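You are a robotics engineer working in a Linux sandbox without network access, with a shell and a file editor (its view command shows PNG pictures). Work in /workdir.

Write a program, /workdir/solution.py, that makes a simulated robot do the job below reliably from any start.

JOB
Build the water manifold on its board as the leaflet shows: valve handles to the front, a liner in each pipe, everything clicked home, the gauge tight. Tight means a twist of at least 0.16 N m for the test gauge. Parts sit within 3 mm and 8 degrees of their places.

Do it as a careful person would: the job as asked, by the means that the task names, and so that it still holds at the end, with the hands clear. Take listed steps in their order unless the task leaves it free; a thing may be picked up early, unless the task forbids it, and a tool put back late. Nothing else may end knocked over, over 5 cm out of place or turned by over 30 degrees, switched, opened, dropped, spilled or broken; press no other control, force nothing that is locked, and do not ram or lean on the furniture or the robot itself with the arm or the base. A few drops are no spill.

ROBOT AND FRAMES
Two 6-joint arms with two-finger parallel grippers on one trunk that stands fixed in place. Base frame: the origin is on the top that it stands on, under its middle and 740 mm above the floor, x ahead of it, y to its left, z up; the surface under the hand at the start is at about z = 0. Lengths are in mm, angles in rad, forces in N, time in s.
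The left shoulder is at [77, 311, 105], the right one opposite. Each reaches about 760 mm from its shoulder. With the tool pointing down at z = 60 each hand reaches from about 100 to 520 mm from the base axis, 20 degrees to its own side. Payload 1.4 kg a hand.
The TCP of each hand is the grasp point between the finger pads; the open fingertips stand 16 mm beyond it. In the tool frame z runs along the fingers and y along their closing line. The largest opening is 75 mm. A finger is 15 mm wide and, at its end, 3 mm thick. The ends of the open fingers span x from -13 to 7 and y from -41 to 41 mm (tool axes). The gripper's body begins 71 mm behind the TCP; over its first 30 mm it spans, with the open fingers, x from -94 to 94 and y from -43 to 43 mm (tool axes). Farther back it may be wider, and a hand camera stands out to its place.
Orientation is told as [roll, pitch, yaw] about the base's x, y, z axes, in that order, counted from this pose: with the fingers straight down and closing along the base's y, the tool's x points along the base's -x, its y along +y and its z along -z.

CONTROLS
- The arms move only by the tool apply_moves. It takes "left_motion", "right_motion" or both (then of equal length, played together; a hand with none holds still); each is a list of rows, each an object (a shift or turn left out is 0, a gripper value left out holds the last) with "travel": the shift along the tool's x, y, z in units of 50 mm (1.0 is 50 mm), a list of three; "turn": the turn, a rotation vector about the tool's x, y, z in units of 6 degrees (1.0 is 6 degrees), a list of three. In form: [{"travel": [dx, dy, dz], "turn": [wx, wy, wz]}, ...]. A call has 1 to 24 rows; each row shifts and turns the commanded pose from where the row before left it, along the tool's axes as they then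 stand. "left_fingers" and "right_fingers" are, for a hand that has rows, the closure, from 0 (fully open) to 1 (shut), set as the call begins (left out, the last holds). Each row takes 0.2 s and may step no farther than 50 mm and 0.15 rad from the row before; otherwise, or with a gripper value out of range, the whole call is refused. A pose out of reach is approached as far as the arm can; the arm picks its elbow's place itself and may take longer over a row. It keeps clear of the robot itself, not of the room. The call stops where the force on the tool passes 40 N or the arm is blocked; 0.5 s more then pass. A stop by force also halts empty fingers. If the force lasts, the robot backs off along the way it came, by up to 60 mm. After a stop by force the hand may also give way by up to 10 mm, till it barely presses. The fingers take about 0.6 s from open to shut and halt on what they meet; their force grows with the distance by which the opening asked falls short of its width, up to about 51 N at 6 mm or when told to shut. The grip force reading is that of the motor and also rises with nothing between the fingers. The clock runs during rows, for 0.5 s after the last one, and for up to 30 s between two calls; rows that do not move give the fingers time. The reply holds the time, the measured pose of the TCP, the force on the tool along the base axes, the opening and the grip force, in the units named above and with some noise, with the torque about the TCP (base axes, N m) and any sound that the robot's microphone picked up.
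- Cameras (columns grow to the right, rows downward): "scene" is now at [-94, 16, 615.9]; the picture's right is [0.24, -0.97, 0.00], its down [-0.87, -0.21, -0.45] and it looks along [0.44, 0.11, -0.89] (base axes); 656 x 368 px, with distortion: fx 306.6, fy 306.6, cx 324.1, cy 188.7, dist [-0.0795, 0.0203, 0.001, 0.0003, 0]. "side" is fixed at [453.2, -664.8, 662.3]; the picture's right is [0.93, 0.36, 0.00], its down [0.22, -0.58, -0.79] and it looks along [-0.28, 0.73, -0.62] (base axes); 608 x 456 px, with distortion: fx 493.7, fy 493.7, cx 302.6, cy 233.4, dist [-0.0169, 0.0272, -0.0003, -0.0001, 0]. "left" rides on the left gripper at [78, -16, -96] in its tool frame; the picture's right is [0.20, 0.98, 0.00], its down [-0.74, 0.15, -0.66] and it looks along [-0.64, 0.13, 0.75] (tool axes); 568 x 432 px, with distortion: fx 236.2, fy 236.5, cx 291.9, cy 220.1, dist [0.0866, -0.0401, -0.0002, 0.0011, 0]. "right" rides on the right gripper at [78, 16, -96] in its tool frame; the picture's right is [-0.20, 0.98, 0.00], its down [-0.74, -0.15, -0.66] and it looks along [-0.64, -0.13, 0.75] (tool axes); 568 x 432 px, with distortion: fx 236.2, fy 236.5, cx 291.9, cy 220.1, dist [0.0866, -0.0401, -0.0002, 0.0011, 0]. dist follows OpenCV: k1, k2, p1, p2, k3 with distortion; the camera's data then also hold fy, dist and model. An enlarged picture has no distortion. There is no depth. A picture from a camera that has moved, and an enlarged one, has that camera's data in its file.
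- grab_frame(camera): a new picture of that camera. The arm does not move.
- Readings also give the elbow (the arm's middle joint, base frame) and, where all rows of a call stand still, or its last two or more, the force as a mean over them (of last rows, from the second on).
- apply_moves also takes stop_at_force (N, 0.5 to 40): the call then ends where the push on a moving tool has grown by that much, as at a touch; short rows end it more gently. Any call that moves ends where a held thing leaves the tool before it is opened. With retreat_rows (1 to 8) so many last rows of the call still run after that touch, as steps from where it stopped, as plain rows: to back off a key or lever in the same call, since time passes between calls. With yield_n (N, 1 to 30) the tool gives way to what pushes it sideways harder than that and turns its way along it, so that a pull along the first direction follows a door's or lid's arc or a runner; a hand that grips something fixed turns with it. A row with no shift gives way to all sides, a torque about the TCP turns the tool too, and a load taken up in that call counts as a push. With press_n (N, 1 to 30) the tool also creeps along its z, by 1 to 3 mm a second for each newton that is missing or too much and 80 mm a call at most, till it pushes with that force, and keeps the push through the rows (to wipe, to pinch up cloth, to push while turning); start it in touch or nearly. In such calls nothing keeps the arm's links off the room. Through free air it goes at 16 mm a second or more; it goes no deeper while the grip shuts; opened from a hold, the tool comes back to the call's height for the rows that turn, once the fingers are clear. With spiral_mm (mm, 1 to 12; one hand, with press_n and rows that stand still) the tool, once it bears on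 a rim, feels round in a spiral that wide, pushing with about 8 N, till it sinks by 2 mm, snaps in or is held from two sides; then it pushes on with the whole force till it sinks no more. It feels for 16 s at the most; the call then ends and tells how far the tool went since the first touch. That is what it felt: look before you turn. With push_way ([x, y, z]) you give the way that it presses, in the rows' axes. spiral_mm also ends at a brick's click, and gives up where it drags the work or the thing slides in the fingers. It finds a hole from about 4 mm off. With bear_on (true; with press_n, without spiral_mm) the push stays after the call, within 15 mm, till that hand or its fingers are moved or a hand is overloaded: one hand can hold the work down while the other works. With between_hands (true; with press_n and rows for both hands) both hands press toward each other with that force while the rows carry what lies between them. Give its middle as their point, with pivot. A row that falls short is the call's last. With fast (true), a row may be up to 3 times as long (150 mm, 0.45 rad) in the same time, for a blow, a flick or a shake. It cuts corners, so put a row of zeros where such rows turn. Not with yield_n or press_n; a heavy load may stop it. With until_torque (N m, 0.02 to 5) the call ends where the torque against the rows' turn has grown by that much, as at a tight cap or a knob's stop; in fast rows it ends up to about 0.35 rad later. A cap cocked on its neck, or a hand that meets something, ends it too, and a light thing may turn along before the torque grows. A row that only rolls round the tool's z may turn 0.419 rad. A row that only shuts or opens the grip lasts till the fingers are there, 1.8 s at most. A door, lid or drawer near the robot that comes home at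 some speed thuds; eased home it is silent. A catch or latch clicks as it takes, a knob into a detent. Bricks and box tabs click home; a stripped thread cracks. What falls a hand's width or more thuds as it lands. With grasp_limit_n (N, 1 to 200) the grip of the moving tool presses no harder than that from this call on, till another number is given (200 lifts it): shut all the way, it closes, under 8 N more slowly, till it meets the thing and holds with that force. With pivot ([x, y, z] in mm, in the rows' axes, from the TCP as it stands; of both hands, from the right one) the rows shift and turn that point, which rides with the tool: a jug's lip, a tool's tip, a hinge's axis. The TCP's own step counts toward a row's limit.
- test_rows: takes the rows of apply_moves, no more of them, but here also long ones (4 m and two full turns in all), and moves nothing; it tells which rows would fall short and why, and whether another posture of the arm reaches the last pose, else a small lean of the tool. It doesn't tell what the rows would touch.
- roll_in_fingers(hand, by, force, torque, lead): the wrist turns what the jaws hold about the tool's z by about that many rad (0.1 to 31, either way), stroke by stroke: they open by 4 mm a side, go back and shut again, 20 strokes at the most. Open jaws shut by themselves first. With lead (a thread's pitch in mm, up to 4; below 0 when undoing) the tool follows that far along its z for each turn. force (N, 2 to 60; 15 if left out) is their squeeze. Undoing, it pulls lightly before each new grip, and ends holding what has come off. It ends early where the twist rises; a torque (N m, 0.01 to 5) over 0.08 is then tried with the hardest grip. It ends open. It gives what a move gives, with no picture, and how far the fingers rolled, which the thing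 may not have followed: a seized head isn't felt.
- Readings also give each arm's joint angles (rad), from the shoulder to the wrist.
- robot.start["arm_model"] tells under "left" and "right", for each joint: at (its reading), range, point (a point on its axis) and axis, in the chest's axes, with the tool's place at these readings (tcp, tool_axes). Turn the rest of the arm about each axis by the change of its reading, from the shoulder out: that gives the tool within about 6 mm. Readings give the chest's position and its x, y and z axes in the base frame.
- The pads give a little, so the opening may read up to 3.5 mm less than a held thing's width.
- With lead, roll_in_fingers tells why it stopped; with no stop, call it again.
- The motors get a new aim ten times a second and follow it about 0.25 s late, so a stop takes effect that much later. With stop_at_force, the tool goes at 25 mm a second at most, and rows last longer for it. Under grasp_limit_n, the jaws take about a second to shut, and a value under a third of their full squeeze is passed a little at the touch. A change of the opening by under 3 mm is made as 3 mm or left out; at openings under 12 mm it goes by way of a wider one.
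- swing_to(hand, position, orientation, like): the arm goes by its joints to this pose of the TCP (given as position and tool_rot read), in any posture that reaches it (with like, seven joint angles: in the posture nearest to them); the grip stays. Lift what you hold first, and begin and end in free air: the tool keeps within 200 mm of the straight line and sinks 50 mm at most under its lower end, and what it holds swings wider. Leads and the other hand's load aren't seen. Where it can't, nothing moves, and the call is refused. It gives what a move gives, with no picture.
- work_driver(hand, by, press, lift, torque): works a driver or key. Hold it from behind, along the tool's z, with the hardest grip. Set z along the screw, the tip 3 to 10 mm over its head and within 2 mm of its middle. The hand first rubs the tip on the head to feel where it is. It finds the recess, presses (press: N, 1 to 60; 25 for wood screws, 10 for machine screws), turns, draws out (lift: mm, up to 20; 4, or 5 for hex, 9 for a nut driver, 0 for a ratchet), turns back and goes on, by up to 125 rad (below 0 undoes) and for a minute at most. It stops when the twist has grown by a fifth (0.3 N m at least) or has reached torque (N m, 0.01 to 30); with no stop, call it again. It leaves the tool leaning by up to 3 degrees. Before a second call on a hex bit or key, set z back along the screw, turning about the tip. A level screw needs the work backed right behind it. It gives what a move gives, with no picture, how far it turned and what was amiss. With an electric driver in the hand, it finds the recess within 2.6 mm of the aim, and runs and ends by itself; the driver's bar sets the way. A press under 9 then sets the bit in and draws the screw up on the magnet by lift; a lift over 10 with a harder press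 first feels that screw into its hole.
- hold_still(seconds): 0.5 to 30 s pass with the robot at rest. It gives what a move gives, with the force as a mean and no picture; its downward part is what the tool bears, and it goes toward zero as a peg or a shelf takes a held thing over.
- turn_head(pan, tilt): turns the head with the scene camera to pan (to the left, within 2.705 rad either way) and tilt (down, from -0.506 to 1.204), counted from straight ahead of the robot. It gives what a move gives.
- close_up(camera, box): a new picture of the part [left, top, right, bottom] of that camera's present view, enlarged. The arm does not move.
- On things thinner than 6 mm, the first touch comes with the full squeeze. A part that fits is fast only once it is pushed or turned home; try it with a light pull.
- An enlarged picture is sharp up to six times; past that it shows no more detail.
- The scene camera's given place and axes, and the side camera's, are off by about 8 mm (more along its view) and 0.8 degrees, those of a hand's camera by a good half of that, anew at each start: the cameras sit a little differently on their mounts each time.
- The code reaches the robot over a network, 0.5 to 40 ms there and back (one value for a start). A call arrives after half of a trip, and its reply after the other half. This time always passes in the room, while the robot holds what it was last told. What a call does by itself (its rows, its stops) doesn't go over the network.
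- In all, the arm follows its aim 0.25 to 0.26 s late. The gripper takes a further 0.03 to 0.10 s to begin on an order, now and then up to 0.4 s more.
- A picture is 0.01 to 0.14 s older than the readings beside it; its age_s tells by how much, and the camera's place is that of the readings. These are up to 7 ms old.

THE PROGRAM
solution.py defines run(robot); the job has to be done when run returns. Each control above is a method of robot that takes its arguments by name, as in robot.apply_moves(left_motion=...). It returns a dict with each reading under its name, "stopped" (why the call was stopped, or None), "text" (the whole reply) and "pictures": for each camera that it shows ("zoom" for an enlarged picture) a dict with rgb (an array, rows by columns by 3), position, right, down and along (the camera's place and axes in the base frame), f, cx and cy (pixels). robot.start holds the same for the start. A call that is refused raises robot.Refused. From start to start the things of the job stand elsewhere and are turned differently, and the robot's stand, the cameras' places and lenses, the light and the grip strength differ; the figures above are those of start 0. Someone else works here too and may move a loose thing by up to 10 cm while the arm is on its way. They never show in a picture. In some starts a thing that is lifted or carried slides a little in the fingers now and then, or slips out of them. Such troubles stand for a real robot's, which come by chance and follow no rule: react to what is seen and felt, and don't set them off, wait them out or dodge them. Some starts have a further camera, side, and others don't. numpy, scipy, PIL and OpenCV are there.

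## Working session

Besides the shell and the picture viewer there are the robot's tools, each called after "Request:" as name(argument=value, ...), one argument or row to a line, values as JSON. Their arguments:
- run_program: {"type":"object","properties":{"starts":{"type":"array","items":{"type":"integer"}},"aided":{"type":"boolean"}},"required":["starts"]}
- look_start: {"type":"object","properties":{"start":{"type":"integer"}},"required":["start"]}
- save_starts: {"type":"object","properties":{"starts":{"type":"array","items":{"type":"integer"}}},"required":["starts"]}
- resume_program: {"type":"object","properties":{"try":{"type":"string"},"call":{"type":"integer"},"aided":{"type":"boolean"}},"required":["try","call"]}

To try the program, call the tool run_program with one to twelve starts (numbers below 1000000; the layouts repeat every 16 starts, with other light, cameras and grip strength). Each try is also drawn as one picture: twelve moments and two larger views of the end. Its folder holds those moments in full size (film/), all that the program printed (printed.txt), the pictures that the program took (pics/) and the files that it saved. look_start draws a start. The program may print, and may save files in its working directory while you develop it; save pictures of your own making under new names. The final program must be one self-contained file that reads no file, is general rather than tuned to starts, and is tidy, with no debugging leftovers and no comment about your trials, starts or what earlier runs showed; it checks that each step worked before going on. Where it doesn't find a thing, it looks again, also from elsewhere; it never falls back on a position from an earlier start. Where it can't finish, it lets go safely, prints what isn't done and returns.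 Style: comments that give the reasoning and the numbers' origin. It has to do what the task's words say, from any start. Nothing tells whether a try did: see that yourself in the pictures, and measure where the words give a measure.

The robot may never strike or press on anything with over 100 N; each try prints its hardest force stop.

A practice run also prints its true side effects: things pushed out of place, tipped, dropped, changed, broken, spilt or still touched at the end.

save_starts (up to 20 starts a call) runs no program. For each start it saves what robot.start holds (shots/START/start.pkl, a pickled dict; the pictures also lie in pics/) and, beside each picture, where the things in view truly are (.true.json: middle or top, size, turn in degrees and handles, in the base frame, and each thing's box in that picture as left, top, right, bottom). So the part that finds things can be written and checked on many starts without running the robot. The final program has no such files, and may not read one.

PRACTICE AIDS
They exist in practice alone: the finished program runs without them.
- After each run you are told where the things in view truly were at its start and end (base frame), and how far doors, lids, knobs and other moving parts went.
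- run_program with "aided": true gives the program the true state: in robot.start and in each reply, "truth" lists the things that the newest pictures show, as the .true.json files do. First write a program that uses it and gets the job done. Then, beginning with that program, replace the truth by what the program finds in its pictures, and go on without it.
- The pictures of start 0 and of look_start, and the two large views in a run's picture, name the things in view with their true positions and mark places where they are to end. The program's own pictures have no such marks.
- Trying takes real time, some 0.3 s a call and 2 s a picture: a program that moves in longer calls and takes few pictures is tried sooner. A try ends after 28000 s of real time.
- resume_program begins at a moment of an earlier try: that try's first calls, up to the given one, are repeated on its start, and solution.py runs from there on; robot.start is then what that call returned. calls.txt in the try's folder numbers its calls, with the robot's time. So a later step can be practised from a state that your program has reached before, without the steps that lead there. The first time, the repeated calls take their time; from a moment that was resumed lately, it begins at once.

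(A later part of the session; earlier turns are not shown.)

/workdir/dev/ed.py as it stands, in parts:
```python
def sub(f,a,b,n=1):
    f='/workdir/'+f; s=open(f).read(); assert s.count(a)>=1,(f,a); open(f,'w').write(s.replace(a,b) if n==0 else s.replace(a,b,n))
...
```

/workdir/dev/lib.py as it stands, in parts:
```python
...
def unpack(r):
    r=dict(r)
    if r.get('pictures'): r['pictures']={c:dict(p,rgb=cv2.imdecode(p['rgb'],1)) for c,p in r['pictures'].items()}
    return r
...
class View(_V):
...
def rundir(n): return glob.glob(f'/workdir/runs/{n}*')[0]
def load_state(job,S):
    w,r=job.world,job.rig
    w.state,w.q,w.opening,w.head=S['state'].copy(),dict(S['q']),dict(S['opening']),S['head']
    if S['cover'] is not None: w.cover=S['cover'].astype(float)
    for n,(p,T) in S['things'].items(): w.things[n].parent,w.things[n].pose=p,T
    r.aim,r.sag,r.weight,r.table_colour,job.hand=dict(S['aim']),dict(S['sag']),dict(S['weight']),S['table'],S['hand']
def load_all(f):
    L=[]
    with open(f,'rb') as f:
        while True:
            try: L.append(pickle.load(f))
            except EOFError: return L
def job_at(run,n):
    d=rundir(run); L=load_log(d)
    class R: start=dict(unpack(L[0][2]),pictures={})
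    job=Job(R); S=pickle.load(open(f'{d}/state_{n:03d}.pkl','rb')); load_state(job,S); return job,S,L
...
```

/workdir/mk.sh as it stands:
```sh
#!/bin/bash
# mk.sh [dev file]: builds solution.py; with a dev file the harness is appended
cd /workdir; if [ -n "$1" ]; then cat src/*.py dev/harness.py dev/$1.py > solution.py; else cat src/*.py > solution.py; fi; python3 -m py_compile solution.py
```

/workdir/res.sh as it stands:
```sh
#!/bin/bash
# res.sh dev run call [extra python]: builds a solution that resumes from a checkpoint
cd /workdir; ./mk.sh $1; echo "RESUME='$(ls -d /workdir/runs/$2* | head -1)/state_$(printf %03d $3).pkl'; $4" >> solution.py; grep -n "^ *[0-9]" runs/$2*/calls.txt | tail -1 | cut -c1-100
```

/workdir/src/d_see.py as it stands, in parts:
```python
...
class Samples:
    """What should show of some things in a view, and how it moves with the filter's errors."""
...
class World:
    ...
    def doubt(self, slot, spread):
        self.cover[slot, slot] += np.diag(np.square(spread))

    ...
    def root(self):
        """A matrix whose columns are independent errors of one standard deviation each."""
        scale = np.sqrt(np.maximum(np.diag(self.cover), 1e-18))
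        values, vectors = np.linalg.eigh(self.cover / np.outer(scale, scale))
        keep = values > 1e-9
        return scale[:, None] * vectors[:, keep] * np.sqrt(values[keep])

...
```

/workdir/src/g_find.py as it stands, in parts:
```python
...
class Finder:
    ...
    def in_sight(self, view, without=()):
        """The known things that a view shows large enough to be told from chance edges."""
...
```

```bash
cd /workdir; cat src/g_find.py dev/harness.py
```

```text
# ---------------------------------------------------------------------------------------------
# Finding things
# ---------------------------------------------------------------------------------------------

def kind_of(name):
    return name.split()[-1]


def around(point, reach):
    return point[0] - reach, point[0] + reach, point[1] - reach, point[1] + reach


class Finder:
    # Grid step and headings to try. The fixtures face the robot; loose things may lie anyhow.
    GRIDS = {
        'board': (8, np.arange(-20, 21, 2.5)), 'leaflet': (9, np.arange(-36, 37, 3)),
        'rack': (5, np.arange(-20, 21, 4)), 'bar': (6, np.arange(-180, 180, 3)),
        'clamp': (3, np.arange(0, 180, 10)), 'valve': (3, np.arange(0, 360, 20)),
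        'gauge': (3, [0]), 'cap': (2.5, [0]), 'pipe': (2.5, [0]), 'liner': (2, [0]),
    }
    LOOSE = ['bar', 'first clamp', 'second clamp'] + [f'{c} {kind}' for kind in ('valve', 'cap') for c in OUTLETS]

    def __init__(self, rig):
        self.rig, self.world = rig, rig.world
        shapes = {'board': board_shape(), 'leaflet': leaflet_shape(), 'bar': bar_shape(),
                  'pipe rack': rack_shape('wood', 20, 24), 'liner rack': rack_shape('brown', 17, 14),
                  'gauge': gauge_shape(), 'holder': holder_shape(),
                  'first clamp': clamp_shape(), 'second clamp': clamp_shape()}
        for colour in OUTLETS:
            shapes.update({colour + ' valve': valve_shape(colour), colour + ' pipe': pipe_shape(colour),
                           colour + ' liner': liner_shape(), colour + ' cap': cap_shape(colour)})
        for name, shape in shapes.items():
            self.world.add(name, shape)

    def known(self, name):
        return self.world.things[name].parent is not None

    def free_spot(self, name, pose):
        """Whether a thing could be at this pose without being inside another."""
        world, frames = self.world, self.world.frames()
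        middle = carry(pose, world.things[name].shape.middle()[None])
        for other, shape, at, _ in world.screens(frames):
            point = carry(inverse(at), middle)[0]
            if other != name and any(np.all(s.planes[:, :3] @ point + s.planes[:, 3] < 0) for s in shape.solids):
                return False
        return True

    def choose(self, name, guesses):
        """Fits each guess (view, parent, pose, spread) and keeps the best, if it is good."""
        world, thing = self.world, self.world.things[name]
        best = None
        for view, parent, pose, spread in guesses:
            world.put(name, parent, pose, spread)
            match = world.fit(view, [name])
            if match.good(name) and (not best or match.merit(name) > best[0].merit(name)):
                if self.free_spot(name, world.frames(match.state)[name][0]):
                    best = match, parent, pose
        thing.parent = None
        if best:
            world.accept(best[0])
            thing.parent, thing.pose = best[1:]
        return bool(best)

    def search(self, name, views, region):
        """Looks for a thing that stands somewhere in a region (x0, x1, y0, y1) of the table."""
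        step, yaws = self.GRIDS[kind_of(name)]
        self.world.things[name].parent = None
        x, y = np.meshgrid(np.arange(*region[:2], step), np.arange(*region[2:], step))
        places = np.c_[x.ravel(), y.ravel(), np.full(x.size, GAUGE_REST * (name == 'gauge'))]
        turns = spin(2, np.array(yaws) * DEG)
        found = [(score, view, pose) for view in views
                 for score, pose in self.world.scan(view, self.world.things[name].shape, places, turns, step, 5)
                 if self.free_spot(name, pose)]
        found.sort(key=lambda entry: -entry[0])
        # The place is left wide open, so that it does not pull on the camera's errors.
        spread = (4 * step, 4 * step, 0.1, 0.002, 0.002, (yaws[1] - yaws[0]) * DEG if len(yaws) > 1 else 0)
        return self.choose(name, [(view, 'table', pose, spread) for score, view, pose in found[:4]
                                  if score > 0.75 * found[0][0]])

    def share_in(self, view, name, frames):
        camera = frames[view.camera + ' camera'][0]
        return view.shows(carry(inverse(camera) @ frames[name][0], self.world.skin(name))).mean()

    def in_sight(self, view, without=()):
        """The known things that a view shows large enough to be told from chance edges."""
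        world, frames = self.world, self.world.frames()
        eye = frames[view.camera + ' camera'][0][:3, 3]
        return [name for name, thing in world.things.items()
                if name in frames and thing.slot and thing.parent not in SIDE and name not in (*without, 'leaflet', 'holder')
                and self.share_in(view, name, frames) > 0.1
                and view.focal[0] * np.ptp(thing.shape.corners(), axis=0).max()
                > 28 * length(carry(frames[name][0], thing.shape.middle()[None])[0] - eye)]

    def settle(self, view, names):
        """Fixes the camera by these things together. Returns those that are where they were thought."""
        for _ in range(3):
            if not names:
                break
            match = self.world.fit(view, names)
            sound = [name for name in names if match.good(name, 0.12)]
            if sound and all(name in sound or match.shown[name] <= 0.12 for name in names):
                if match.strain > 7:
                    break
                self.world.accept(match)
                return sound
            names = sound
        return []

    def fit_fingers(self, view):
        """The fingers, which always show, tell how the camera sits on the hand."""
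        names = [f'{view.camera} finger {sign}' for sign in (-1, 1)]
        match = self.world.fit(view, names)
        if all(match.good(name) for name in names):
            self.world.accept(match)

    def find_board(self):
        for pan in (None, 0.0, 0.6, -0.6):
            if pan is not None:
                self.rig.call('turn_head', pan=pan, tilt=0.95)
            if self.search('board', [self.rig.view('scene')], (120, 460, -450, 450)):
                return
        raise Trouble('the board is not to be seen')

    def tiles(self):
        """The head camera's view of the job's area, and enlarged pictures that cover it."""
        rig, middle = self.rig, self.world.pose('board')[1, 3]
        rig.call('turn_head', pan=float(np.arctan2(middle, 400)), tilt=0.95)
        whole = rig.view('scene')
        self.settle(whole, ['board'])
        tile = np.array([(x, y, z) for x in (-130, 130) for y in (-200, 200) for z in (0, 60)], float)
        tiles = [rig.close_up(whole, tile + [x, middle + y, 0]) for y in (0, 360, -360) for x in (170, 390)]
        for view in tiles[:2]:
            self.settle(view, ['board'])
        return whole, tiles

    def table_area(self):
        middle = self.world.pose('board')[1, 3]
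        return 20, 560, middle - 580, middle + 580

    def fill_racks(self, tiles):
        """Finds each colour's pipe. The liners are all alike, and are looked at as they are taken."""
        spread = (0.4, 0.4, 0.3, 0.008, 0.008, 0)
        for colour, hole in zip(OUTLETS, RACK_HOLES):
            self.world.put(colour + ' liner', 'liner rack', shift(0, hole, LINER_REST), spread)
        frames = self.world.frames()
        view = max(tiles, key=lambda tile: self.share_in(tile, 'pipe rack', frames))
        for colour in sorted(OUTLETS, key='white'.__eq__):
            holes = [shift(0, hole, PIPE_REST) for hole in RACK_HOLES]
            self.choose(colour + ' pipe', [(view, 'pipe rack', pose, spread) for pose in holes
                                           if self.free_spot(colour + ' pipe', frames['pipe rack'][0] @ pose)])

    def survey(self):
        """Finds everything with the head camera, while the arms are out of its way."""
        world = self.world
        for hand in SIDE:
            self.fit_fingers(self.rig.view(hand, self.rig.robot.start['pictures'][hand]))
            self.rig.park(hand)
        self.find_board()
        whole, tiles = self.tiles()
        middle = world.pose('board')[1, 3]
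        self.search('leaflet', [whole], (330, 560, middle - 200, middle + 200))
        self.search('bar', [whole], (100, 520, middle - 250, middle + 250))
        for name in ['pipe rack', 'liner rack', 'gauge'] + self.LOOSE[1:]:
            self.search(name, tiles, self.table_area())
        if self.known('gauge'):
            world.put('holder', 'table', shift(*world.pose('gauge')[:2, 3]), np.zeros(6))
        if self.known('pipe rack') and self.known('liner rack'):
            self.fill_racks(tiles)

    def look_again(self):
        """Looks for all loose things that are lost, with the head camera."""
        for hand in SIDE:
            self.rig.park(hand)
        whole, tiles = self.tiles()
        for name in self.LOOSE:
            if not self.known(name):
                self.search(name, [whole] if name == 'bar' else tiles, self.table_area())

    def spot(self, hand, name):
        """Takes a close look at a part before it is picked up, and at what stands next to it."""
        world = self.world
        view, place = self.rig.view(hand), world.pose(name)[:3, 3]
        loose = [other for other in self.in_sight(view) if other in self.LOOSE and world.things[other].parent == 'table']
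        for other in loose:
            world.doubt(world.things[other].slot, (1, 1, 0, 0, 0, 0.1 * (kind_of(other) == 'valve')))
        sound = self.settle(view, self.in_sight(view))
        if name not in loose:
            return name in sound
        for other in loose:
            was = world.pose(other)[:3, 3]
            if other == name or (other not in sound and length(was - place) < 110):
                self.search(other, [view], around(was, 25)) or self.search(other, [view], around(was, 130))
        return self.known(name)

    def loosen(self, name, by):
        """A held part may shift and swivel in the plane of the fingers, hardly across it."""
        world, thing = self.world, self.world.things[name]
        moves = twist_map(inverse(thing.pose)) * [1, 0.15, 1, 0.004, 0.03, 0.004] * by
        world.cover[thing.slot, thing.slot] += moves @ moves.T
        world.doubt(thing.slot, (0, 0, 0, 0, 0, 0.03 * by * (kind_of(name) == 'valve')))

    def sight(self, hand, name):
        """Looks at a held part together with the things under it. Tells whether both were seen."""
        view = self.rig.view(hand)
        if not self.settle(view, self.in_sight(view)):
            return False
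        for by in (0.7, 4):
            self.loosen(name, by)
            if self.settle(view, [name]):
                return True
        return False


# ==== DEV HARNESS ====
import pickle, time, traceback, os
np.set_printoptions(precision=2, suppress=True, linewidth=170)
_OUT = open('out.txt', 'w'); _T0 = time.time(); _TAP = None; _JOB = None; RESUME = None; VERB = 1
def pr(*a): print('%3d %4.0f' % (_TAP.n, _TAP.t), *a, file=_OUT, flush=True)
_USUAL = ('left joints allow', 'right joints allow', 't:', 'left_', 'right_', 'chest', 'head pan')
class Tap:
    def __init__(s, robot):
        global _TAP; _TAP = s
        s.r, s.start, s.Refused = robot, robot.start, robot.Refused; s.n = s.n0 = 0; s.t = 0; s.truth = {}; s.keep('start', {}, robot.start)
    def keep(s, name, k, r):
        r = dict(r); s.t = r.get('t', s.t)
        for t in r.get('truth') or []: s.truth.setdefault(t['name'], {})[s.n] = s.truth.get(t['name'], {}).get(s.n, []) + [t]
        if r.get('pictures'):
            r['pictures'] = {c: dict(p, rgb=cv2.imencode('.png', p['rgb'])[1]) for c, p in r['pictures'].items() if c != 'side'}
        with open('log.pkl', 'ab') as f: pickle.dump((name, k, r), f)
    def __getattr__(s, name):
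        if name.startswith('__'): raise AttributeError(name)
        def f(**k):
            r = getattr(s.r, name)(**k); s.n += 1; s.keep(name, k, r)
            odd = [l for l in r['text'].split('\n') if l and not l.startswith(_USUAL)]
            if odd and name not in ('grab_frame', 'close_up'): pr('>>', name, ' | '.join(odd)[:500])
            return r
        return f
_TRUE = {'bar': 'brass manifold bar', 'clamp': 'saddle clamp', 'gauge': 'test gauge', 'liner': 'pipe liner'}
def true_of(name):
    k = kind_of(name); c = name.split()[0]
    if name == 'gauge2':
        n = max(_TAP.truth['test gauge']); t = _TAP.truth['test gauge'][n][0]; return 'true@%d %s yaw %s tilt %s z %s' % (n, t['centre'], t['yaw'], t['tilt'], t['foot_top_z'])
    key = _TRUE.get(k) or {'valve': c + ' ball valve', 'pipe': c + ' pipe length'}.get(k)
    if key not in _TAP.truth or not _JOB.finder.known(name): return ''
    n = max(_TAP.truth[key]); mid = carry(_JOB.world.pose(name), _JOB.world.things[name].shape.middle()[None])[0]
    t = min(_TAP.truth[key][n], key=lambda t: length(mid - t['centre']))
    return 'true@%d %s yaw %s tilt %s z %s est %s' % (n, t['centre'], t['yaw'], t['tilt'], t['foot_top_z'], mid.round(1))
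def dump_state(job):
    w, r = job.world, job.rig
    return dict(state=w.state.copy(), cover=w.cover.copy(), things={n: (t.parent, t.pose) for n, t in w.things.items()}, slots={n: t.slot for n, t in w.things.items()}, q=dict(w.q), opening=dict(w.opening), head=w.head,
                aim=dict(r.aim), sag={h: v.copy() for h, v in r.sag.items()}, weight=dict(r.weight), table=r.table_colour, hand=job.hand, n=_TAP.n, i=_TAP.n - _TAP.n0)
def load_state(job, S):
    w, r = job.world, job.rig
    w.state, w.cover, w.q, w.opening, w.head = S['state'].copy(), S['cover'].copy(), dict(S['q']), dict(S['opening']), S['head']
    for n, (p, T) in S['things'].items(): w.things[n].parent, w.things[n].pose = p, T
    r.aim, r.sag, r.weight, r.table_colour, job.hand = dict(S['aim']), dict(S['sag']), dict(S['weight']), S['table'], S['hand']
def checkpoint(tag, **more):
    pickle.dump(dict(dump_state(_JOB), **more), open('state_%03d.pkl' % _TAP.n, 'wb')); pr('== checkpoint', tag)
def start_job(robot):
    global _JOB
    tap = Tap(robot)
    if RESUME: tap.start = dict(robot.start, pictures={})
    _JOB = Job(tap); S = None
    if RESUME: S = pickle.load(open(RESUME, 'rb')); load_state(_JOB, S); tap.n = tap.n0 = S['n']
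    return _JOB, S
_vinit = View.__init__
def _vi(s, camera, picture, table):
    _vinit(s, camera, picture, table); s.raw = picture['rgb']; s.n = _TAP.n; s.over = None
    if _JOB.hand:
        with open('views.pkl', 'ab') as f: pickle.dump(('before', s.n, camera, small(dump_state(_JOB))), f)
def small(S): return dict(S, cover=S['cover'].astype(np.float32))
View.__init__ = _vi
_fit = World.fit
def _f(s, view, names):
    m = _fit(s, view, names); m.view = view
    if view.camera != 'scene' or VERB > 1:
        pr('   fit', view.camera, 'strain %.1f' % m.strain, '; '.join('%s %d/%d/%d' % (n, 100 * m.shown[n], 100 * m.edges[n], 100 * m.colour[n]) for n in names if m.shown[n] > .05))
    return m
World.fit = _f
_acc = World.accept
def _a(s, m):
    _acc(s, m); v = m.view; sc = 1.6
    if v.over is None: v.over = cv2.resize(np.ascontiguousarray(v.raw[:, :, ::-1]), None, fx=sc, fy=sc, interpolation=cv2.INTER_CUBIC)
    for p, h in zip(m.samples.pixels, m.hit): cv2.circle(v.over, tuple(int(a) for a in ((p + .5) * sc - .5) * 16), 13, (0, 255, 0) if h else (255, 0, 255), -1, cv2.LINE_AA, 4)
    cv2.imwrite('fit_%03d.jpg' % v.n, v.over)
    if _JOB.hand:
        with open('views.pkl', 'ab') as f: pickle.dump(('after', v.n, v.camera, dict(dump_state(_JOB), cover=None, names=[n for n in m.edges if m.good(n, .12)])), f)
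World.accept = _a
_steer = Rig.steer
def _s(s, hand, pose, *a, **k):
    r = _steer(s, hand, pose, *a, **k); T = s.world.pose(hand)
    if VERB: pr('   steer', hand[0], pose[:3, 3].round(0), 'miss', (T[:3, 3] - pose[:3, 3]).round(1), (as_six(T @ inverse(pose))[3:] * 1e3).round(0), 'sag', (s.sag[hand] * 1e3).round(0), 'F', s.reply[hand + '_force'], a[1:] or '', k or '')
    return r
Rig.steer = _s
_plan = Planner.plan
def _p(s, name, *a):
    m = _plan(s, name, *a); pr('plan', name, m.hand, '%.2f' % m.cost, 'pitch', round(180 - lean(m.grasp) / DEG), m.parent, true_of(name)); return m
Planner.plan = _p
```

Request:
run_program(
  starts=[0],
  aided=true,
)

```text
start 0: the program ran to its end; ended at 119 s after 82 calls; force stops 0; side effects: none; picture: runs/016_start0/film.png
truly, at the start (base frame, mm): brass manifold bar middle [364.0, 159.0, 26.0], turned -93.0 degrees; pipe liner middle [285.0, -127.0, 18.0], turned -90.0 degrees; pipe liner middle [285.0, -169.0, 18.0], turned -90.0 degrees; pipe liner middle [285.0, -211.0, 18.0], turned -90.0 degrees; pipe liner middle [285.0, -253.0, 18.0], turned -90.0 degrees; saddle clamp middle [401.0, 497.0, 9.0], turned -92.0 degrees; saddle clamp middle [385.0, 432.0, 9.0], turned -81.0 degrees; test gauge middle [390.0, 565.0, 31.0], turned -90.0 degrees; red ball valve middle [264.0, 380.0, 33.0], turned -116.0 degrees; blue ball valve middle [109.0, 454.0, 33.0], turned -70.0 degrees; white ball valve middle [277.0, 471.0, 33.0], turned -81.0 degrees; orange ball valve middle [161.0, 371.0, 33.0], turned -114.0 degrees; red pipe length middle [360.0, -169.0, 48.0], turned -90.0 degrees; blue pipe length middle [360.0, -253.0, 48.0], turned -90.0 degrees; white pipe length middle [360.0,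 -127.0, 48.0], turned -90.0 degrees; orange pipe length middle [360.0, -211.0, 48.0], turned -90.0 degrees
truly, at the end (base frame, mm): brass manifold bar middle [255.0, 145.0, 56.0], turned -90.0 degrees; pipe liner middle [285.0, -127.0, 18.0], turned -90.0 degrees; pipe liner middle [285.0, -169.0, 18.0], turned -90.0 degrees; pipe liner middle [285.0, -211.0, 18.0], turned -90.0 degrees; pipe liner middle [285.0, -253.0, 18.0], turned -90.0 degrees; saddle clamp middle [255.0, 308.0, 65.0], turned -90.0 degrees; saddle clamp middle [385.0, 432.0, 9.0], turned -81.0 degrees; test gauge middle [390.0, 565.0, 31.0], turned -90.0 degrees; red ball valve middle [264.0, 380.0, 33.0], turned -116.0 degrees; blue ball valve middle [109.0, 454.0, 33.0], turned -70.0 degrees; white ball valve middle [277.0, 471.0, 33.0], turned -81.0 degrees; orange ball valve middle [161.0, 371.0, 33.0], turned -114.0 degrees; red pipe length middle [360.0, -169.0, 48.0], turned -90.0 degrees; blue pipe length middle [360.0, -253.0, 48.0], turned -90.0 degrees; white pipe length middle [360.0, -127.0, 48.0], turned -90.0 degrees; orange pipe length middle [360.0, -211.0, 48.0], turned -90.0 degrees
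```

```bash
cd /workdir; cat runs/016_start0/out.txt | grep -v " fit " | cut -c1-230 | tail -60
```

```text
 13   18 == checkpoint survey
 13   18 plan bar left 1.69 pitch 0 board true@13 [364.0, 159.0, 26.0] yaw -93.0 tilt 0 z [0.0, 51.0] est [368.8 149.8  25. ]
 16   48 plan bar left 0.89 pitch 0 board true@16 [364.0, 159.0, 26.0] yaw -93.0 tilt 0 z [0.0, 51.0] est [368.2 150.3  25.1]
 22   56 picked bar width 25.8
 22   56 == checkpoint bar picked
 24   59 sight off [ 8.6  7.  37.9  4.1 -9.5  2. ] true@24 [263.0, 152.0, 93.0] yaw -90.0 tilt 1 z [67.0, 119.0] est [267.5 143.8  93. ]
 26   60 sight off [-0.2  0.8 30.5 -7.7 -2.5  1.2] true@26 [254.0, 146.0, 85.0] yaw -90.0 tilt 1 z [57.0, 113.0] est [258.8 137.9  85.5]
 36   70 sight off [  0.7  -5.5  15.1 -50.5   1.1   4.1] true@36 [255.0, 140.0, 70.0] yaw -90.0 tilt 3 z [34.0, 105.0] est [259.7 132.7  70.1]
 39   72 sight off [-0.   0.2 30.9 -3.2  1.1  2.6] true@39 [255.0, 145.0, 86.0] yaw -90.0 tilt 1 z [58.0, 113.0] est [259.1 137.2  86. ]
 47   80 sight off [  0.6   0.3  13.5 -14.9  -0.3   4.5] true@47 [255.0, 145.0, 68.0] yaw -90.0 tilt 1 z [38.0, 98.0] est [259.7 137.6  68.5]
 50   83 lowered off [-0.4  0.5  0.7  4.1 -0.4  1.9]
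 55   88 DONE bar off [ 0.7  0.4  0.3 -3.  -6.1  0. ] true@55 [255.0, 145.0, 56.0] yaw -90.0 tilt 0 z [30.0, 81.0] est [259.6 137.3  55.3]
 55   88 == checkpoint bar done
 55   88 plan first clamp left 1.27 pitch 5 board true@55 [401.0, 497.0, 9.0] yaw -92.0 tilt 0 z [0.0, 18.0] est [406.4 487.7   8.5]
 57   92 plan first clamp left 1.28 pitch 5 board true@57 [401.0, 497.0, 9.0] yaw -92.0 tilt 0 z [0.0, 18.0] est [406.4 487.5   8.5]
 63  100 picked first clamp width 23.3
 63  100 == checkpoint first clamp picked
 65  103 sight off [-1.3  1.8 24.7  7.9 -4.4 -5.3] true@65 [254.0, 310.0, 89.0] yaw -90.0 tilt 1 z [80.0, 99.0] est [258.8 301.8  89.1]
 67  104 sight off [ 1.1 -0.8 17.3  1.1 -1.  -0.7] true@67 [256.0, 307.0, 82.0] yaw -90.0 tilt 0 z [72.0, 91.0] est [261.3 299.5  81.7]
 71  108 sight off [ 0.4 -0.4  3.2  0.3  0.9 -6.3] true@71 [255.0, 308.0, 68.0] yaw -90.0 tilt 1 z [58.0, 77.0] est [260.8 300.4  67.6]
 72  110 lowered off [ 0.6  0.6  1.3  2.4 -3.  -1.5]
 73  110   push [3.2, -0.7, 6.6] [-0.07, 0.04, 0.01] [0.9 0.2 1.3] true@73 [255.0, 308.0, 67.0] yaw -90.0 tilt 1 z [57.0, 76.0]
 74  111   push [1.2, -0.8, 10.9] [-0.01, 0.09, 0.02] [0.9 0.5 0.8] true@74 [255.0, 308.0, 66.0] yaw -90.0 tilt 1 z [57.0, 76.0]
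 75  112   push [0.3, -0.6, 14.5] [-0.04, 0.2, 0.06] [1.1 0.7 0.1] true@75 [255.0, 308.0, 66.0] yaw -90.0 tilt 1 z [57.0, 76.0]
 76  113 >> apply_moves heard: snap
 76  113   push [-2.1, 2.4, 17.7] [-0.28, -0.1, 0.03] [ 1.3  0.1 -1.1] true@76 [255.0, 308.0, 65.0] yaw -90.0 tilt 0 z [56.0, 75.0]
 77  115   push [-2.1, -1.0, 1.9] [-0.02, -0.06, 0.0] [-0.   0.5  0.8] true@77 [255.0, 308.0, 65.0] yaw -90.0 tilt 0 z [56.0, 75.0]
 77  115 pressed True
 82  118 Traceback (most recent call last):
  File "solution.py", line 1949, in run
    for st in todo: _NAME[0]=st[0]; after(job,st[0],job.fit(*st))
                                    ~~~~~^^^^^^^^^^^^^^^^^^^^^^^^
  File "solution.py", line 1938, in after
    w=job.world; v=job.rig.view(job.hand); w.doubt(w.things[name].slot,(0,0,3,0,0,0)); job.finder.settle(v,job.finder.in_sight(v)); pr('DONE',name,off(name,move),true_of(name)); checkpoint(name+' done',name=name)
                                                                                       ~~~~~~~~~~~~~~~~~^^^^^^^^^^^^^^^^^^^^^^^^^^
  File "solution.py", line 1364, in settle
    match = self.world.fit(view, names)
  File "solution.py", line 1890, in _f
    m = _fit(s, view, names); m.view = view
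  File "solution.py", line 888, in fit
    errors = self.rough_fit(view, samples, root)
  File "solution.py", line 864, in rough_fit
    _, sway, ways = np.linalg.svd(moves.reshape(-1, root.shape[1]) / np.sqrt(len(few)), full_matrices=False)
                    ~~~~~~~~~~~~~^^^^^^^^^^^^^^^^^^^^^^^^^^^^^^^^^^^^^^^^^^^^^^^^^^^^^^^^^^^^^^^^^^^^^^^^^^^
    u, s, vh = gufunc(a, signature=signature)
               ~~~~~~^^^^^^^^^^^^^^^^^^^^^^^^
    raise LinAlgError("SVD did not converge")
numpy.linalg.LinAlgError: SVD did not converge
```

```bash
cd /workdir; export OMP_NUM_THREADS=1; cat dev/lib.py; cat dev/ed.py; cat dev/show.py; cat dev/tr.py
```

```text
import glob,pickle,json,time,sys,os
for _f in sorted(glob.glob('/workdir/src/*.py')): exec(compile(open(_f).read(),_f,'exec'))
np.set_printoptions(precision=3,suppress=True,linewidth=170)
def draw(view,rgb,samples,hit=None,sc=1.6,extra=None):
    m=cv2.resize(np.ascontiguousarray(rgb[:,:,::-1]),None,fx=sc,fy=sc,interpolation=cv2.INTER_CUBIC)
    def dot(p,c,r=14):
        if abs(p).max()<5000: cv2.circle(m,tuple(int(a) for a in ((p+.5)*sc-.5)*16),r,c,-1,cv2.LINE_AA,4)
    if samples is not None:
        for i,p in enumerate(samples.pixels): dot(p,(0,255,0) if hit is None or hit[i] else (255,0,255))
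    if extra is not None:
        for p in extra: dot(p,(255,255,0))
    return m
def head_pose(pic):
    A=np.array([pic['right'],pic['down'],pic['along']],float); u,_,v=np.linalg.svd(A); T=shift(*pic['position']); T[:3,:3]=(u@v).T; return T
def truth(s):
    T={}
    for f in sorted(glob.glob(f'/workdir/shots/{s}/pics/*.true.json')):
        for t in json.load(open(f))['things']: T[(t['name'],tuple(t['centre']))]=t
    return list(T.values())
def mont(ims,cols,name,w=None):
    w=w or ims[0].shape[1]; ims=[cv2.resize(m,(w,int(w*m.shape[0]/m.shape[1])),interpolation=cv2.INTER_AREA) for m in ims]; rows=[]
    for i in range(0,len(ims),cols):
        r=ims[i:i+cols]; H=max(m.shape[0] for m in r)
        rows.append(np.hstack([np.pad(m,((0,H-m.shape[0]),(0,0),(0,0))) for m in r]+[np.zeros((H,w,3),np.uint8)]*(cols-len(r))))
    cv2.imwrite(name,np.vstack(rows))
def load_log(d):
    L=[]
    with open(os.path.join(d,'log.pkl'),'rb') as f:
        while True:
            try: L.append(pickle.load(f))
            except EOFError: return L
def unpack(r):
    r=dict(r)
    if r.get('pictures'): r['pictures']={c:dict(p,rgb=cv2.imdecode(p['rgb'],1)) for c,p in r['pictures'].items()}
    return r
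class Replay:
    Refused=Exception
    def __init__(s,d): s.L=load_log(d); s.start=unpack(s.L[0][2]); s.i=0
    def __getattr__(s,name):
        def f(**k):
            j=s.i+1
            while j<len(s.L) and s.L[j][0]!=name and name!='apply_moves': j+=1
            if j<len(s.L) and s.L[j][0]==name: s.i=j
            return unpack(s.L[s.i][2])
        return f
_V=View
class View(_V):
    def __init__(s,c,p,t): _V.__init__(s,c,p,t); s.table=t; s.raw=p['rgb']
def rundir(n): return glob.glob(f'/workdir/runs/{n}*')[0]
def load_state(job,S):
    w,r=job.world,job.rig
    w.state,w.q,w.opening,w.head=S['state'].copy(),dict(S['q']),dict(S['opening']),S['head']
    if S['cover'] is not None: w.cover=S['cover'].astype(float)
    for n,(p,T) in S['things'].items(): w.things[n].parent,w.things[n].pose=p,T
    r.aim,r.sag,r.weight,r.table_colour,job.hand=dict(S['aim']),dict(S['sag']),dict(S['weight']),S['table'],S['hand']
def load_all(f):
    L=[]
    with open(f,'rb') as f:
        while True:
            try: L.append(pickle.load(f))
            except EOFError: return L
def job_at(run,n):
    d=rundir(run); L=load_log(d)
    class R: start=dict(unpack(L[0][2]),pictures={})
    job=Job(R); S=pickle.load(open(f'{d}/state_{n:03d}.pkl','rb')); load_state(job,S); return job,S,L
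def table(c):
    for p,row in zip(PITCHES,c):
        if np.isfinite(row).any(): print('%4d'%p,' '.join('%3.1f'%min(v,9.9) if np.isfinite(v) else ' . ' for v in row))
def sub(f,a,b,n=1):
    f='/workdir/'+f; s=open(f).read(); assert s.count(a)>=1,(f,a); open(f,'w').write(s.replace(a,b) if n==0 else s.replace(a,b,n))
def between(f,a,b,new):
    f='/workdir/'+f; s=open(f).read(); i=s.index(a); j=s.index(b,i) if b else len(s); open(f,'w').write(s[:i]+new+s[j:])
import sys,glob,cv2,numpy as np
d=glob.glob('/workdir/runs/'+sys.argv[1]+'*')[0] if not sys.argv[1].startswith('/') else sys.argv[1]
ims=[]
for a in sys.argv[3:]:
    crop=None
    if ':' in a: a,crop=a.split(':'); crop=[float(c) for c in crop.split(',')]
    f=(glob.glob(f'{d}/fit_{int(a):03d}.jpg') if a.isdigit() else glob.glob(f'{d}/{a}')) or glob.glob(f'{d}/pics/{int(a)+1:03d}_*.png')
    m=cv2.imread(f[0]); H,W=m.shape[:2]
    if crop: m=m[int(crop[1]*H):int(crop[3]*H),int(crop[0]*W):int(crop[2]*W)]
    cols=int(sys.argv[2]); w=min(900,1800//cols); m=cv2.resize(m,(w,int(w*m.shape[0]/m.shape[1])),interpolation=cv2.INTER_AREA if m.shape[1]>w else cv2.INTER_CUBIC); cv2.putText(m,a,(5,20),0,.6,(0,255,255),2); ims.append(m)
rows=[]
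for i in range(0,len(ims),cols):
    r=ims[i:i+cols]; H=max(m.shape[0] for m in r); rows.append(np.hstack([np.pad(m,((0,H-m.shape[0]),(0,0),(0,0))) for m in r]+[np.zeros((H,w,3),np.uint8)]*(cols-len(r))))
cv2.imwrite('/workdir/view/m.png',np.vstack(rows))
# tr.py run name-part [first call]: truth and readings along a run
exec(open('/workdir/dev/lib.py').read())
L=load_log(rundir(sys.argv[1])); n0=int(sys.argv[3]) if len(sys.argv)>3 else 0; last={}
for i,(c,k,r) in enumerate(L):
    for t in r.get('truth') or []:
        s=(t['name'],tuple(t['centre']),t['yaw'],t['tilt'],tuple(t['foot_top_z']))
        if any(a in t['name'] for a in sys.argv[2].split(',')) and s not in last: last[s]=1; print(i+n0,*s)
```

```bash
cd /workdir; export OMP_NUM_THREADS=1; cat > dev/t15.py <<'E'
exec(open('/workdir/dev/lib.py').read())
job,S,L=job_at('016',63)
V=load_all(rundir('016')+'/views.pkl'); tag,n,cam,S=V[-1]; print(tag,n,cam); load_state(job,S)
w=job.world; print(np.isnan(w.cover).any(),np.isnan(w.state).any())
v=View(cam,unpack(L[n][2])['pictures'][cam],job.rig.table_colour[cam]); w.doubt(w.things['first clamp'].slot,(0,0,3,0,0,0))
names=job.finder.in_sight(v); root=w.root(); s=Samples(w,v,names,w.state); print(names,np.isnan(s.moves).any(),np.isnan(root).any(),abs(s.moves).max())
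E
python3 dev/t15.py
```

```text
before 82 left
False False
['board', 'bar', 'gauge', 'first clamp', 'second clamp', 'red valve', 'white valve', 'orange valve'] False False 4206.699721743003
```

```bash
cd /workdir; export OMP_NUM_THREADS=1; python3 - <<'E'
exec(open('/workdir/dev/ed.py').read())
sub('src/d_see.py',"""        _, sway, ways = np.linalg.svd(moves.reshape(-1, root.shape[1]) / np.sqrt(len(few)), full_matrices=False)
        ways, sway = ways[sway > 0.7][:8], sway[sway > 0.7][:8]
""","""        values, vectors = np.linalg.eigh(np.tensordot(moves, moves, ((0, 1), (0, 1))) / len(few))
        largest = np.flatnonzero(values > 0.5)[::-1][:8]
        ways, sway = vectors.T[largest], np.sqrt(values[largest])
""")
E
./res.sh x4 016 63
```

```text
82:82 118.6 s grab_frame
```

Request:
resume_program(
  try="016_start0",
  call=63,
  aided=true,
)

```text
start 0: the program ran to its end; ended at 346 s after 157 calls; force stops 0; side effects: none; picture: runs/017_start0/film.png
truly, at the start (base frame, mm): brass manifold bar middle [364.0, 159.0, 26.0], turned -93.0 degrees; pipe liner middle [285.0, -127.0, 18.0], turned -90.0 degrees; pipe liner middle [285.0, -169.0, 18.0], turned -90.0 degrees; pipe liner middle [285.0, -211.0, 18.0], turned -90.0 degrees; pipe liner middle [285.0, -253.0, 18.0], turned -90.0 degrees; saddle clamp middle [401.0, 497.0, 9.0], turned -92.0 degrees; saddle clamp middle [385.0, 432.0, 9.0], turned -81.0 degrees; test gauge middle [390.0, 565.0, 31.0], turned -90.0 degrees; red ball valve middle [264.0, 380.0, 33.0], turned -116.0 degrees; blue ball valve middle [109.0, 454.0, 33.0], turned -70.0 degrees; white ball valve middle [277.0, 471.0, 33.0], turned -81.0 degrees; orange ball valve middle [161.0, 371.0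, 33.0], turned -114.0 degrees; red pipe length middle [360.0, -169.0, 48.0], turned -90.0 degrees; blue pipe length middle [360.0, -253.0, 48.0], turned -90.0 degrees; white pipe length middle [360.0, -127.0, 48.0], turned -90.0 degrees; orange pipe length middle [360.0, -211.0, 48.0], turned -90.0 degrees
truly, at the end (base frame, mm): brass manifold bar middle [255.0, 145.0, 56.0], turned -90.0 degrees; pipe liner middle [285.0, -127.0, 18.0], turned -90.0 degrees; pipe liner middle [285.0, -169.0, 18.0], turned -90.0 degrees; pipe liner middle [285.0, -211.0, 18.0], turned -90.0 degrees; pipe liner middle [285.0, -253.0, 18.0], turned -90.0 degrees; saddle clamp middle [255.0, 308.0, 65.0], turned -90.0 degrees; saddle clamp middle [255.0, -18.0, 65.0], turned -90.0 degrees; test gauge middle [255.0, 257.0, 81.0], turned -166.0 degrees; red ball valve middle [249.0, 197.0, 94.0], turned -91.0 degrees; blue ball valve middle [109.0, 454.0, 33.0], turned -70.0 degrees; white ball valve middle [277.0, 471.0, 33.0], turned -81.0 degrees; orange ball valve middle [161.0, 371.0, 33.0], turned -114.0 degrees; red pipe length middle [360.0, -169.0, 48.0], turned -90.0 degrees; blue pipe length middle [360.0, -253.0, 48.0], turned -90.0 degrees; white pipe length middle [360.0, -127.0, 48.0], turned -90.0 degrees; orange pipe length middle [360.0, -211.0, 48.0], turned -90.0 degrees
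```

```bash
cd /workdir; cat runs/017_start0/out.txt | grep -v " fit " | cut -c1-200 | tail -n +12
```

```text
 83  119 DONE first clamp off [ 0.1  0.   0.9 -1.6 -2.8 -0. ] true@83 [255.0, 308.0, 65.0] yaw -90.0 tilt 0 z [56.0, 74.0] est [260.5 300.7  65.3]
 83  119 == checkpoint first clamp done
 83  119 plan second clamp left 1.01 pitch 0 board true@83 [385.0, 432.0, 9.0] yaw -81.0 tilt 0 z [0.0, 18.0] est [390.7 424.1   8.5]
 85  122 plan second clamp left 1.01 pitch 0 board true@85 [385.0, 432.0, 9.0] yaw -81.0 tilt 0 z [0.0, 18.0] est [390.3 424.2   8.5]
 91  130 picked second clamp width 23.1
 91  130 == checkpoint second clamp picked
 94  136 sight off [  3.2   3.3  24.7   9.8 -44.2  -2.2] true@94 [258.0, -15.0, 89.0] yaw -90.0 tilt 3 z [78.0, 99.0] est [261.6 -22.1  89.4]
 97  138 sight off [ 0.6 -0.  16.3  4.4 -7.6 -2.3] true@97 [256.0, -18.0, 80.0] yaw -90.0 tilt 1 z [71.0, 90.0] est [259.3 -25.4  81. ]
103  143 sight off [-0.2 -0.3  3.5 -2.1  0.8  0.6] true@103 [255.0, -18.0, 67.0] yaw -90.0 tilt 0 z [58.0, 76.0] est [258.5 -25.6  68.3]
104  144 lowered off [-0.1 -0.6  2.  -6.7 -3.7  0.5]
105  146   push [-1.1, 1.2, 3.8] [0.05, 0.03, -0.04] [-0.2  0.5  1.5] true@105 [255.0, -18.0, 67.0] yaw -90.0 tilt 0 z [57.0, 76.0]
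106  146   push [-0.6, 1.5, 9.3] [0.12, 0.07, 0.0] [0.2 0.5 0.7] true@106 [255.0, -18.0, 66.0] yaw -90.0 tilt 0 z [57.0, 76.0]
107  147   push [-1.3, 0.1, 13.9] [0.15, 0.1, -0.01] [ 0.8  1.  -0.3] true@107 [255.0, -18.0, 66.0] yaw -90.0 tilt 0 z [57.0, 76.0]
108  148 >> apply_moves heard: snap
108  148   push [-2.0, 2.8, 17.2] [-0.08, 0.15, 0.0] [ 0.3  1.2 -1.8] true@108 [255.0, -18.0, 65.0] yaw -90.0 tilt 0 z [56.0, 74.0]
109  150   push [2.1, -1.8, 2.2] [-0.04, 0.06, 0.03] [0.1 0.1 1.2] true@109 [255.0, -18.0, 65.0] yaw -90.0 tilt 0 z [56.0, 74.0]
109  150 pressed True
114  154 DONE second clamp off [ 0.1 -0.1  1.2 -2.8 -0.   0. ] true@114 [255.0, -18.0, 65.0] yaw -90.0 tilt 0 z [56.0, 74.0] est [258.8 -25.5  65.9]
114  154 == checkpoint second clamp done
114  154 plan gauge left 0.33 pitch 0 bar true@114 [390.0, 565.0, 31.0] yaw -90.0 tilt 0 z [8.0, 53.0] est [396.3 556.3  30. ]
116  160 plan gauge left 0.34 pitch 0 bar true@116 [390.0, 565.0, 31.0] yaw -90.0 tilt 0 z [8.0, 53.0] est [396.3 556.3  30. ]
122  167 picked gauge width 48.6
122  167 == checkpoint gauge picked
124  172 sight off [  0.6   2.8  26.1  10.8 -11.4  18.4] true@124 [258.0, 258.0, 107.0] yaw -165.0 tilt 1 z [84.0, 130.0] est [263.2 250.6 106.8]
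127  174 sight off [ 0.8  1.2 15.9  5.5  2.   1.8] true@127 [256.0, 257.0, 97.0] yaw -166.0 tilt 1 z [74.0, 120.0] est [261.9 249.7  96.5]
134  180 sight off [ 0.5 -0.1  5.2  1.7 -4.5 -1.2] true@134 [255.0, 257.0, 86.0] yaw -166.0 tilt 0 z [64.0, 109.0] est [260.6 249.8  85.9]
190  312 DONE gauge off [ 0.1  0.   0.5 -0.6  4.1  0. ] true@190 [255.0, 257.0, 81.0] yaw -166.0 tilt 0 z [58.0, 103.0] est [260.8 250.1  81.2]
190  312 == checkpoint gauge done
190  312 plan red valve left 0.25 pitch 0 bar true@190 [264.0, 380.0, 33.0] yaw -116.0 tilt 0 z [0.0, 66.0] est [269.2 370.1  32.9]
192  316 plan red valve left 0.31 pitch 0 bar true@192 [264.0, 380.0, 33.0] yaw -116.0 tilt 0 z [0.0, 66.0] est [269.7 372.3  33. ]
198  324 picked red valve width 25.3
198  324 == checkpoint red valve picked
200  327 sight off [  0.9   1.8  36.9   1.8 -18.   -5.2] true@200 [249.0, 199.0, 131.0] yaw -91.0 tilt 1 z [97.0, 164.0] est [254.6 192.  131.1]
202  328 sight off [-0.2 -0.1 25.5 -0.1  4.2  8.9] true@202 [249.0, 198.0, 119.0] yaw -90.0 tilt 1 z [86.0, 153.0] est [254.2 189.9 119.9]
208  333 sight off [-0.7 -0.7 14.7 -0.   4.1 -4.8] true@208 [249.0, 197.0, 108.0] yaw -91.0 tilt 1 z [75.0, 142.0] est [253.7 189.1 109.1]
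209  335 lowered off [-0.3 -0.  13.4 -5.8 -4.5  0.8]
210  336   push [-1.1, 2.5, 6.3] [-0.01, 0.09, -0.1] [-1.2 -0.4  5.8] true@210 [249.0, 197.0, 100.0] yaw -91.0 tilt 1 z [67.0, 134.0]
211  337   push [-1.2, 0.2, 12.5] [0.04, 0.12, -0.02] [-1.2 -0.2  4.9] true@211 [249.0, 197.0, 100.0] yaw -91.0 tilt 1 z [67.0, 133.0]
212  338   push [-0.7, 0.6, 16.9] [0.05, 0.16, -0.02] [-1.3  0.4  3.9] true@212 [249.0, 197.0, 99.0] yaw -91.0 tilt 1 z [66.0, 132.0]
213  339   push [-1.4, 1.5, 19.4] [0.09, 0.19, -0.07] [-1.1  0.2  2.4] true@213 [249.0, 197.0, 98.0] yaw -91.0 tilt 1 z [65.0, 132.0]
214  340 >> apply_moves heard: snap
214  340   push [-1.8, 0.9, 20.0] [0.0, 0.22, -0.04] [-1.   0.4 -2. ] true@214 [249.0, 197.0, 94.0] yaw -91.0 tilt 0 z [61.0, 127.0]
215  341   push [1.3, 0.1, 0.7] [-0.05, 0.06, 0.03] [-0.4 -1.1  0.5] true@215 [249.0, 197.0, 94.0] yaw -91.0 tilt 0 z [61.0, 127.0]
215  341 pressed True
220  346 DONE red valve off [ 0.  -0.  -0.1  0.9 -1.2  9.1] true@220 [249.0, 197.0, 94.0] yaw -91.0 tilt 0 z [61.0, 127.0] est [254.1 189.3  94.3]
220  346 == checkpoint red valve done
220  346 Traceback (most recent call last):
  File "solution.py", line 1950, in run
    for st in todo: _NAME[0]=st[0]; after(job,st[0],job.fit(*st))
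                                                    ~~~~~~~^^^^^
  File "solution.py", line 1812, in fit
    move = self.pick(name, parent, seat)
  File "solution.py", line 1920, in g
    r=f(s,*a,**k); after(r,*a); return r
  File "solution.py", line 1675, in pick
    move, above = self.approach(name, parent, seat)
                  ~~~~~~~~~~~~~^^^^^^^^^^^^^^^^^^^^
  File "solution.py", line 1662, in approach
    move = self.planner.plan(name, parent, seat, self.hand, seen)
  File "solution.py", line 1913, in _p
    m = _plan(s, name, *a); pr('plan', name, m.hand, '%.2f' % m.cost, 'pitch', round(180 - lean(m.grasp) / DEG), m.parent, true_of(name)); return m
  File "solution.py", line 1616, in plan
    raise Trouble(f'no grasp takes the {name} to its place')
<run_path>.Trouble: no grasp takes the blue valve to its place
```

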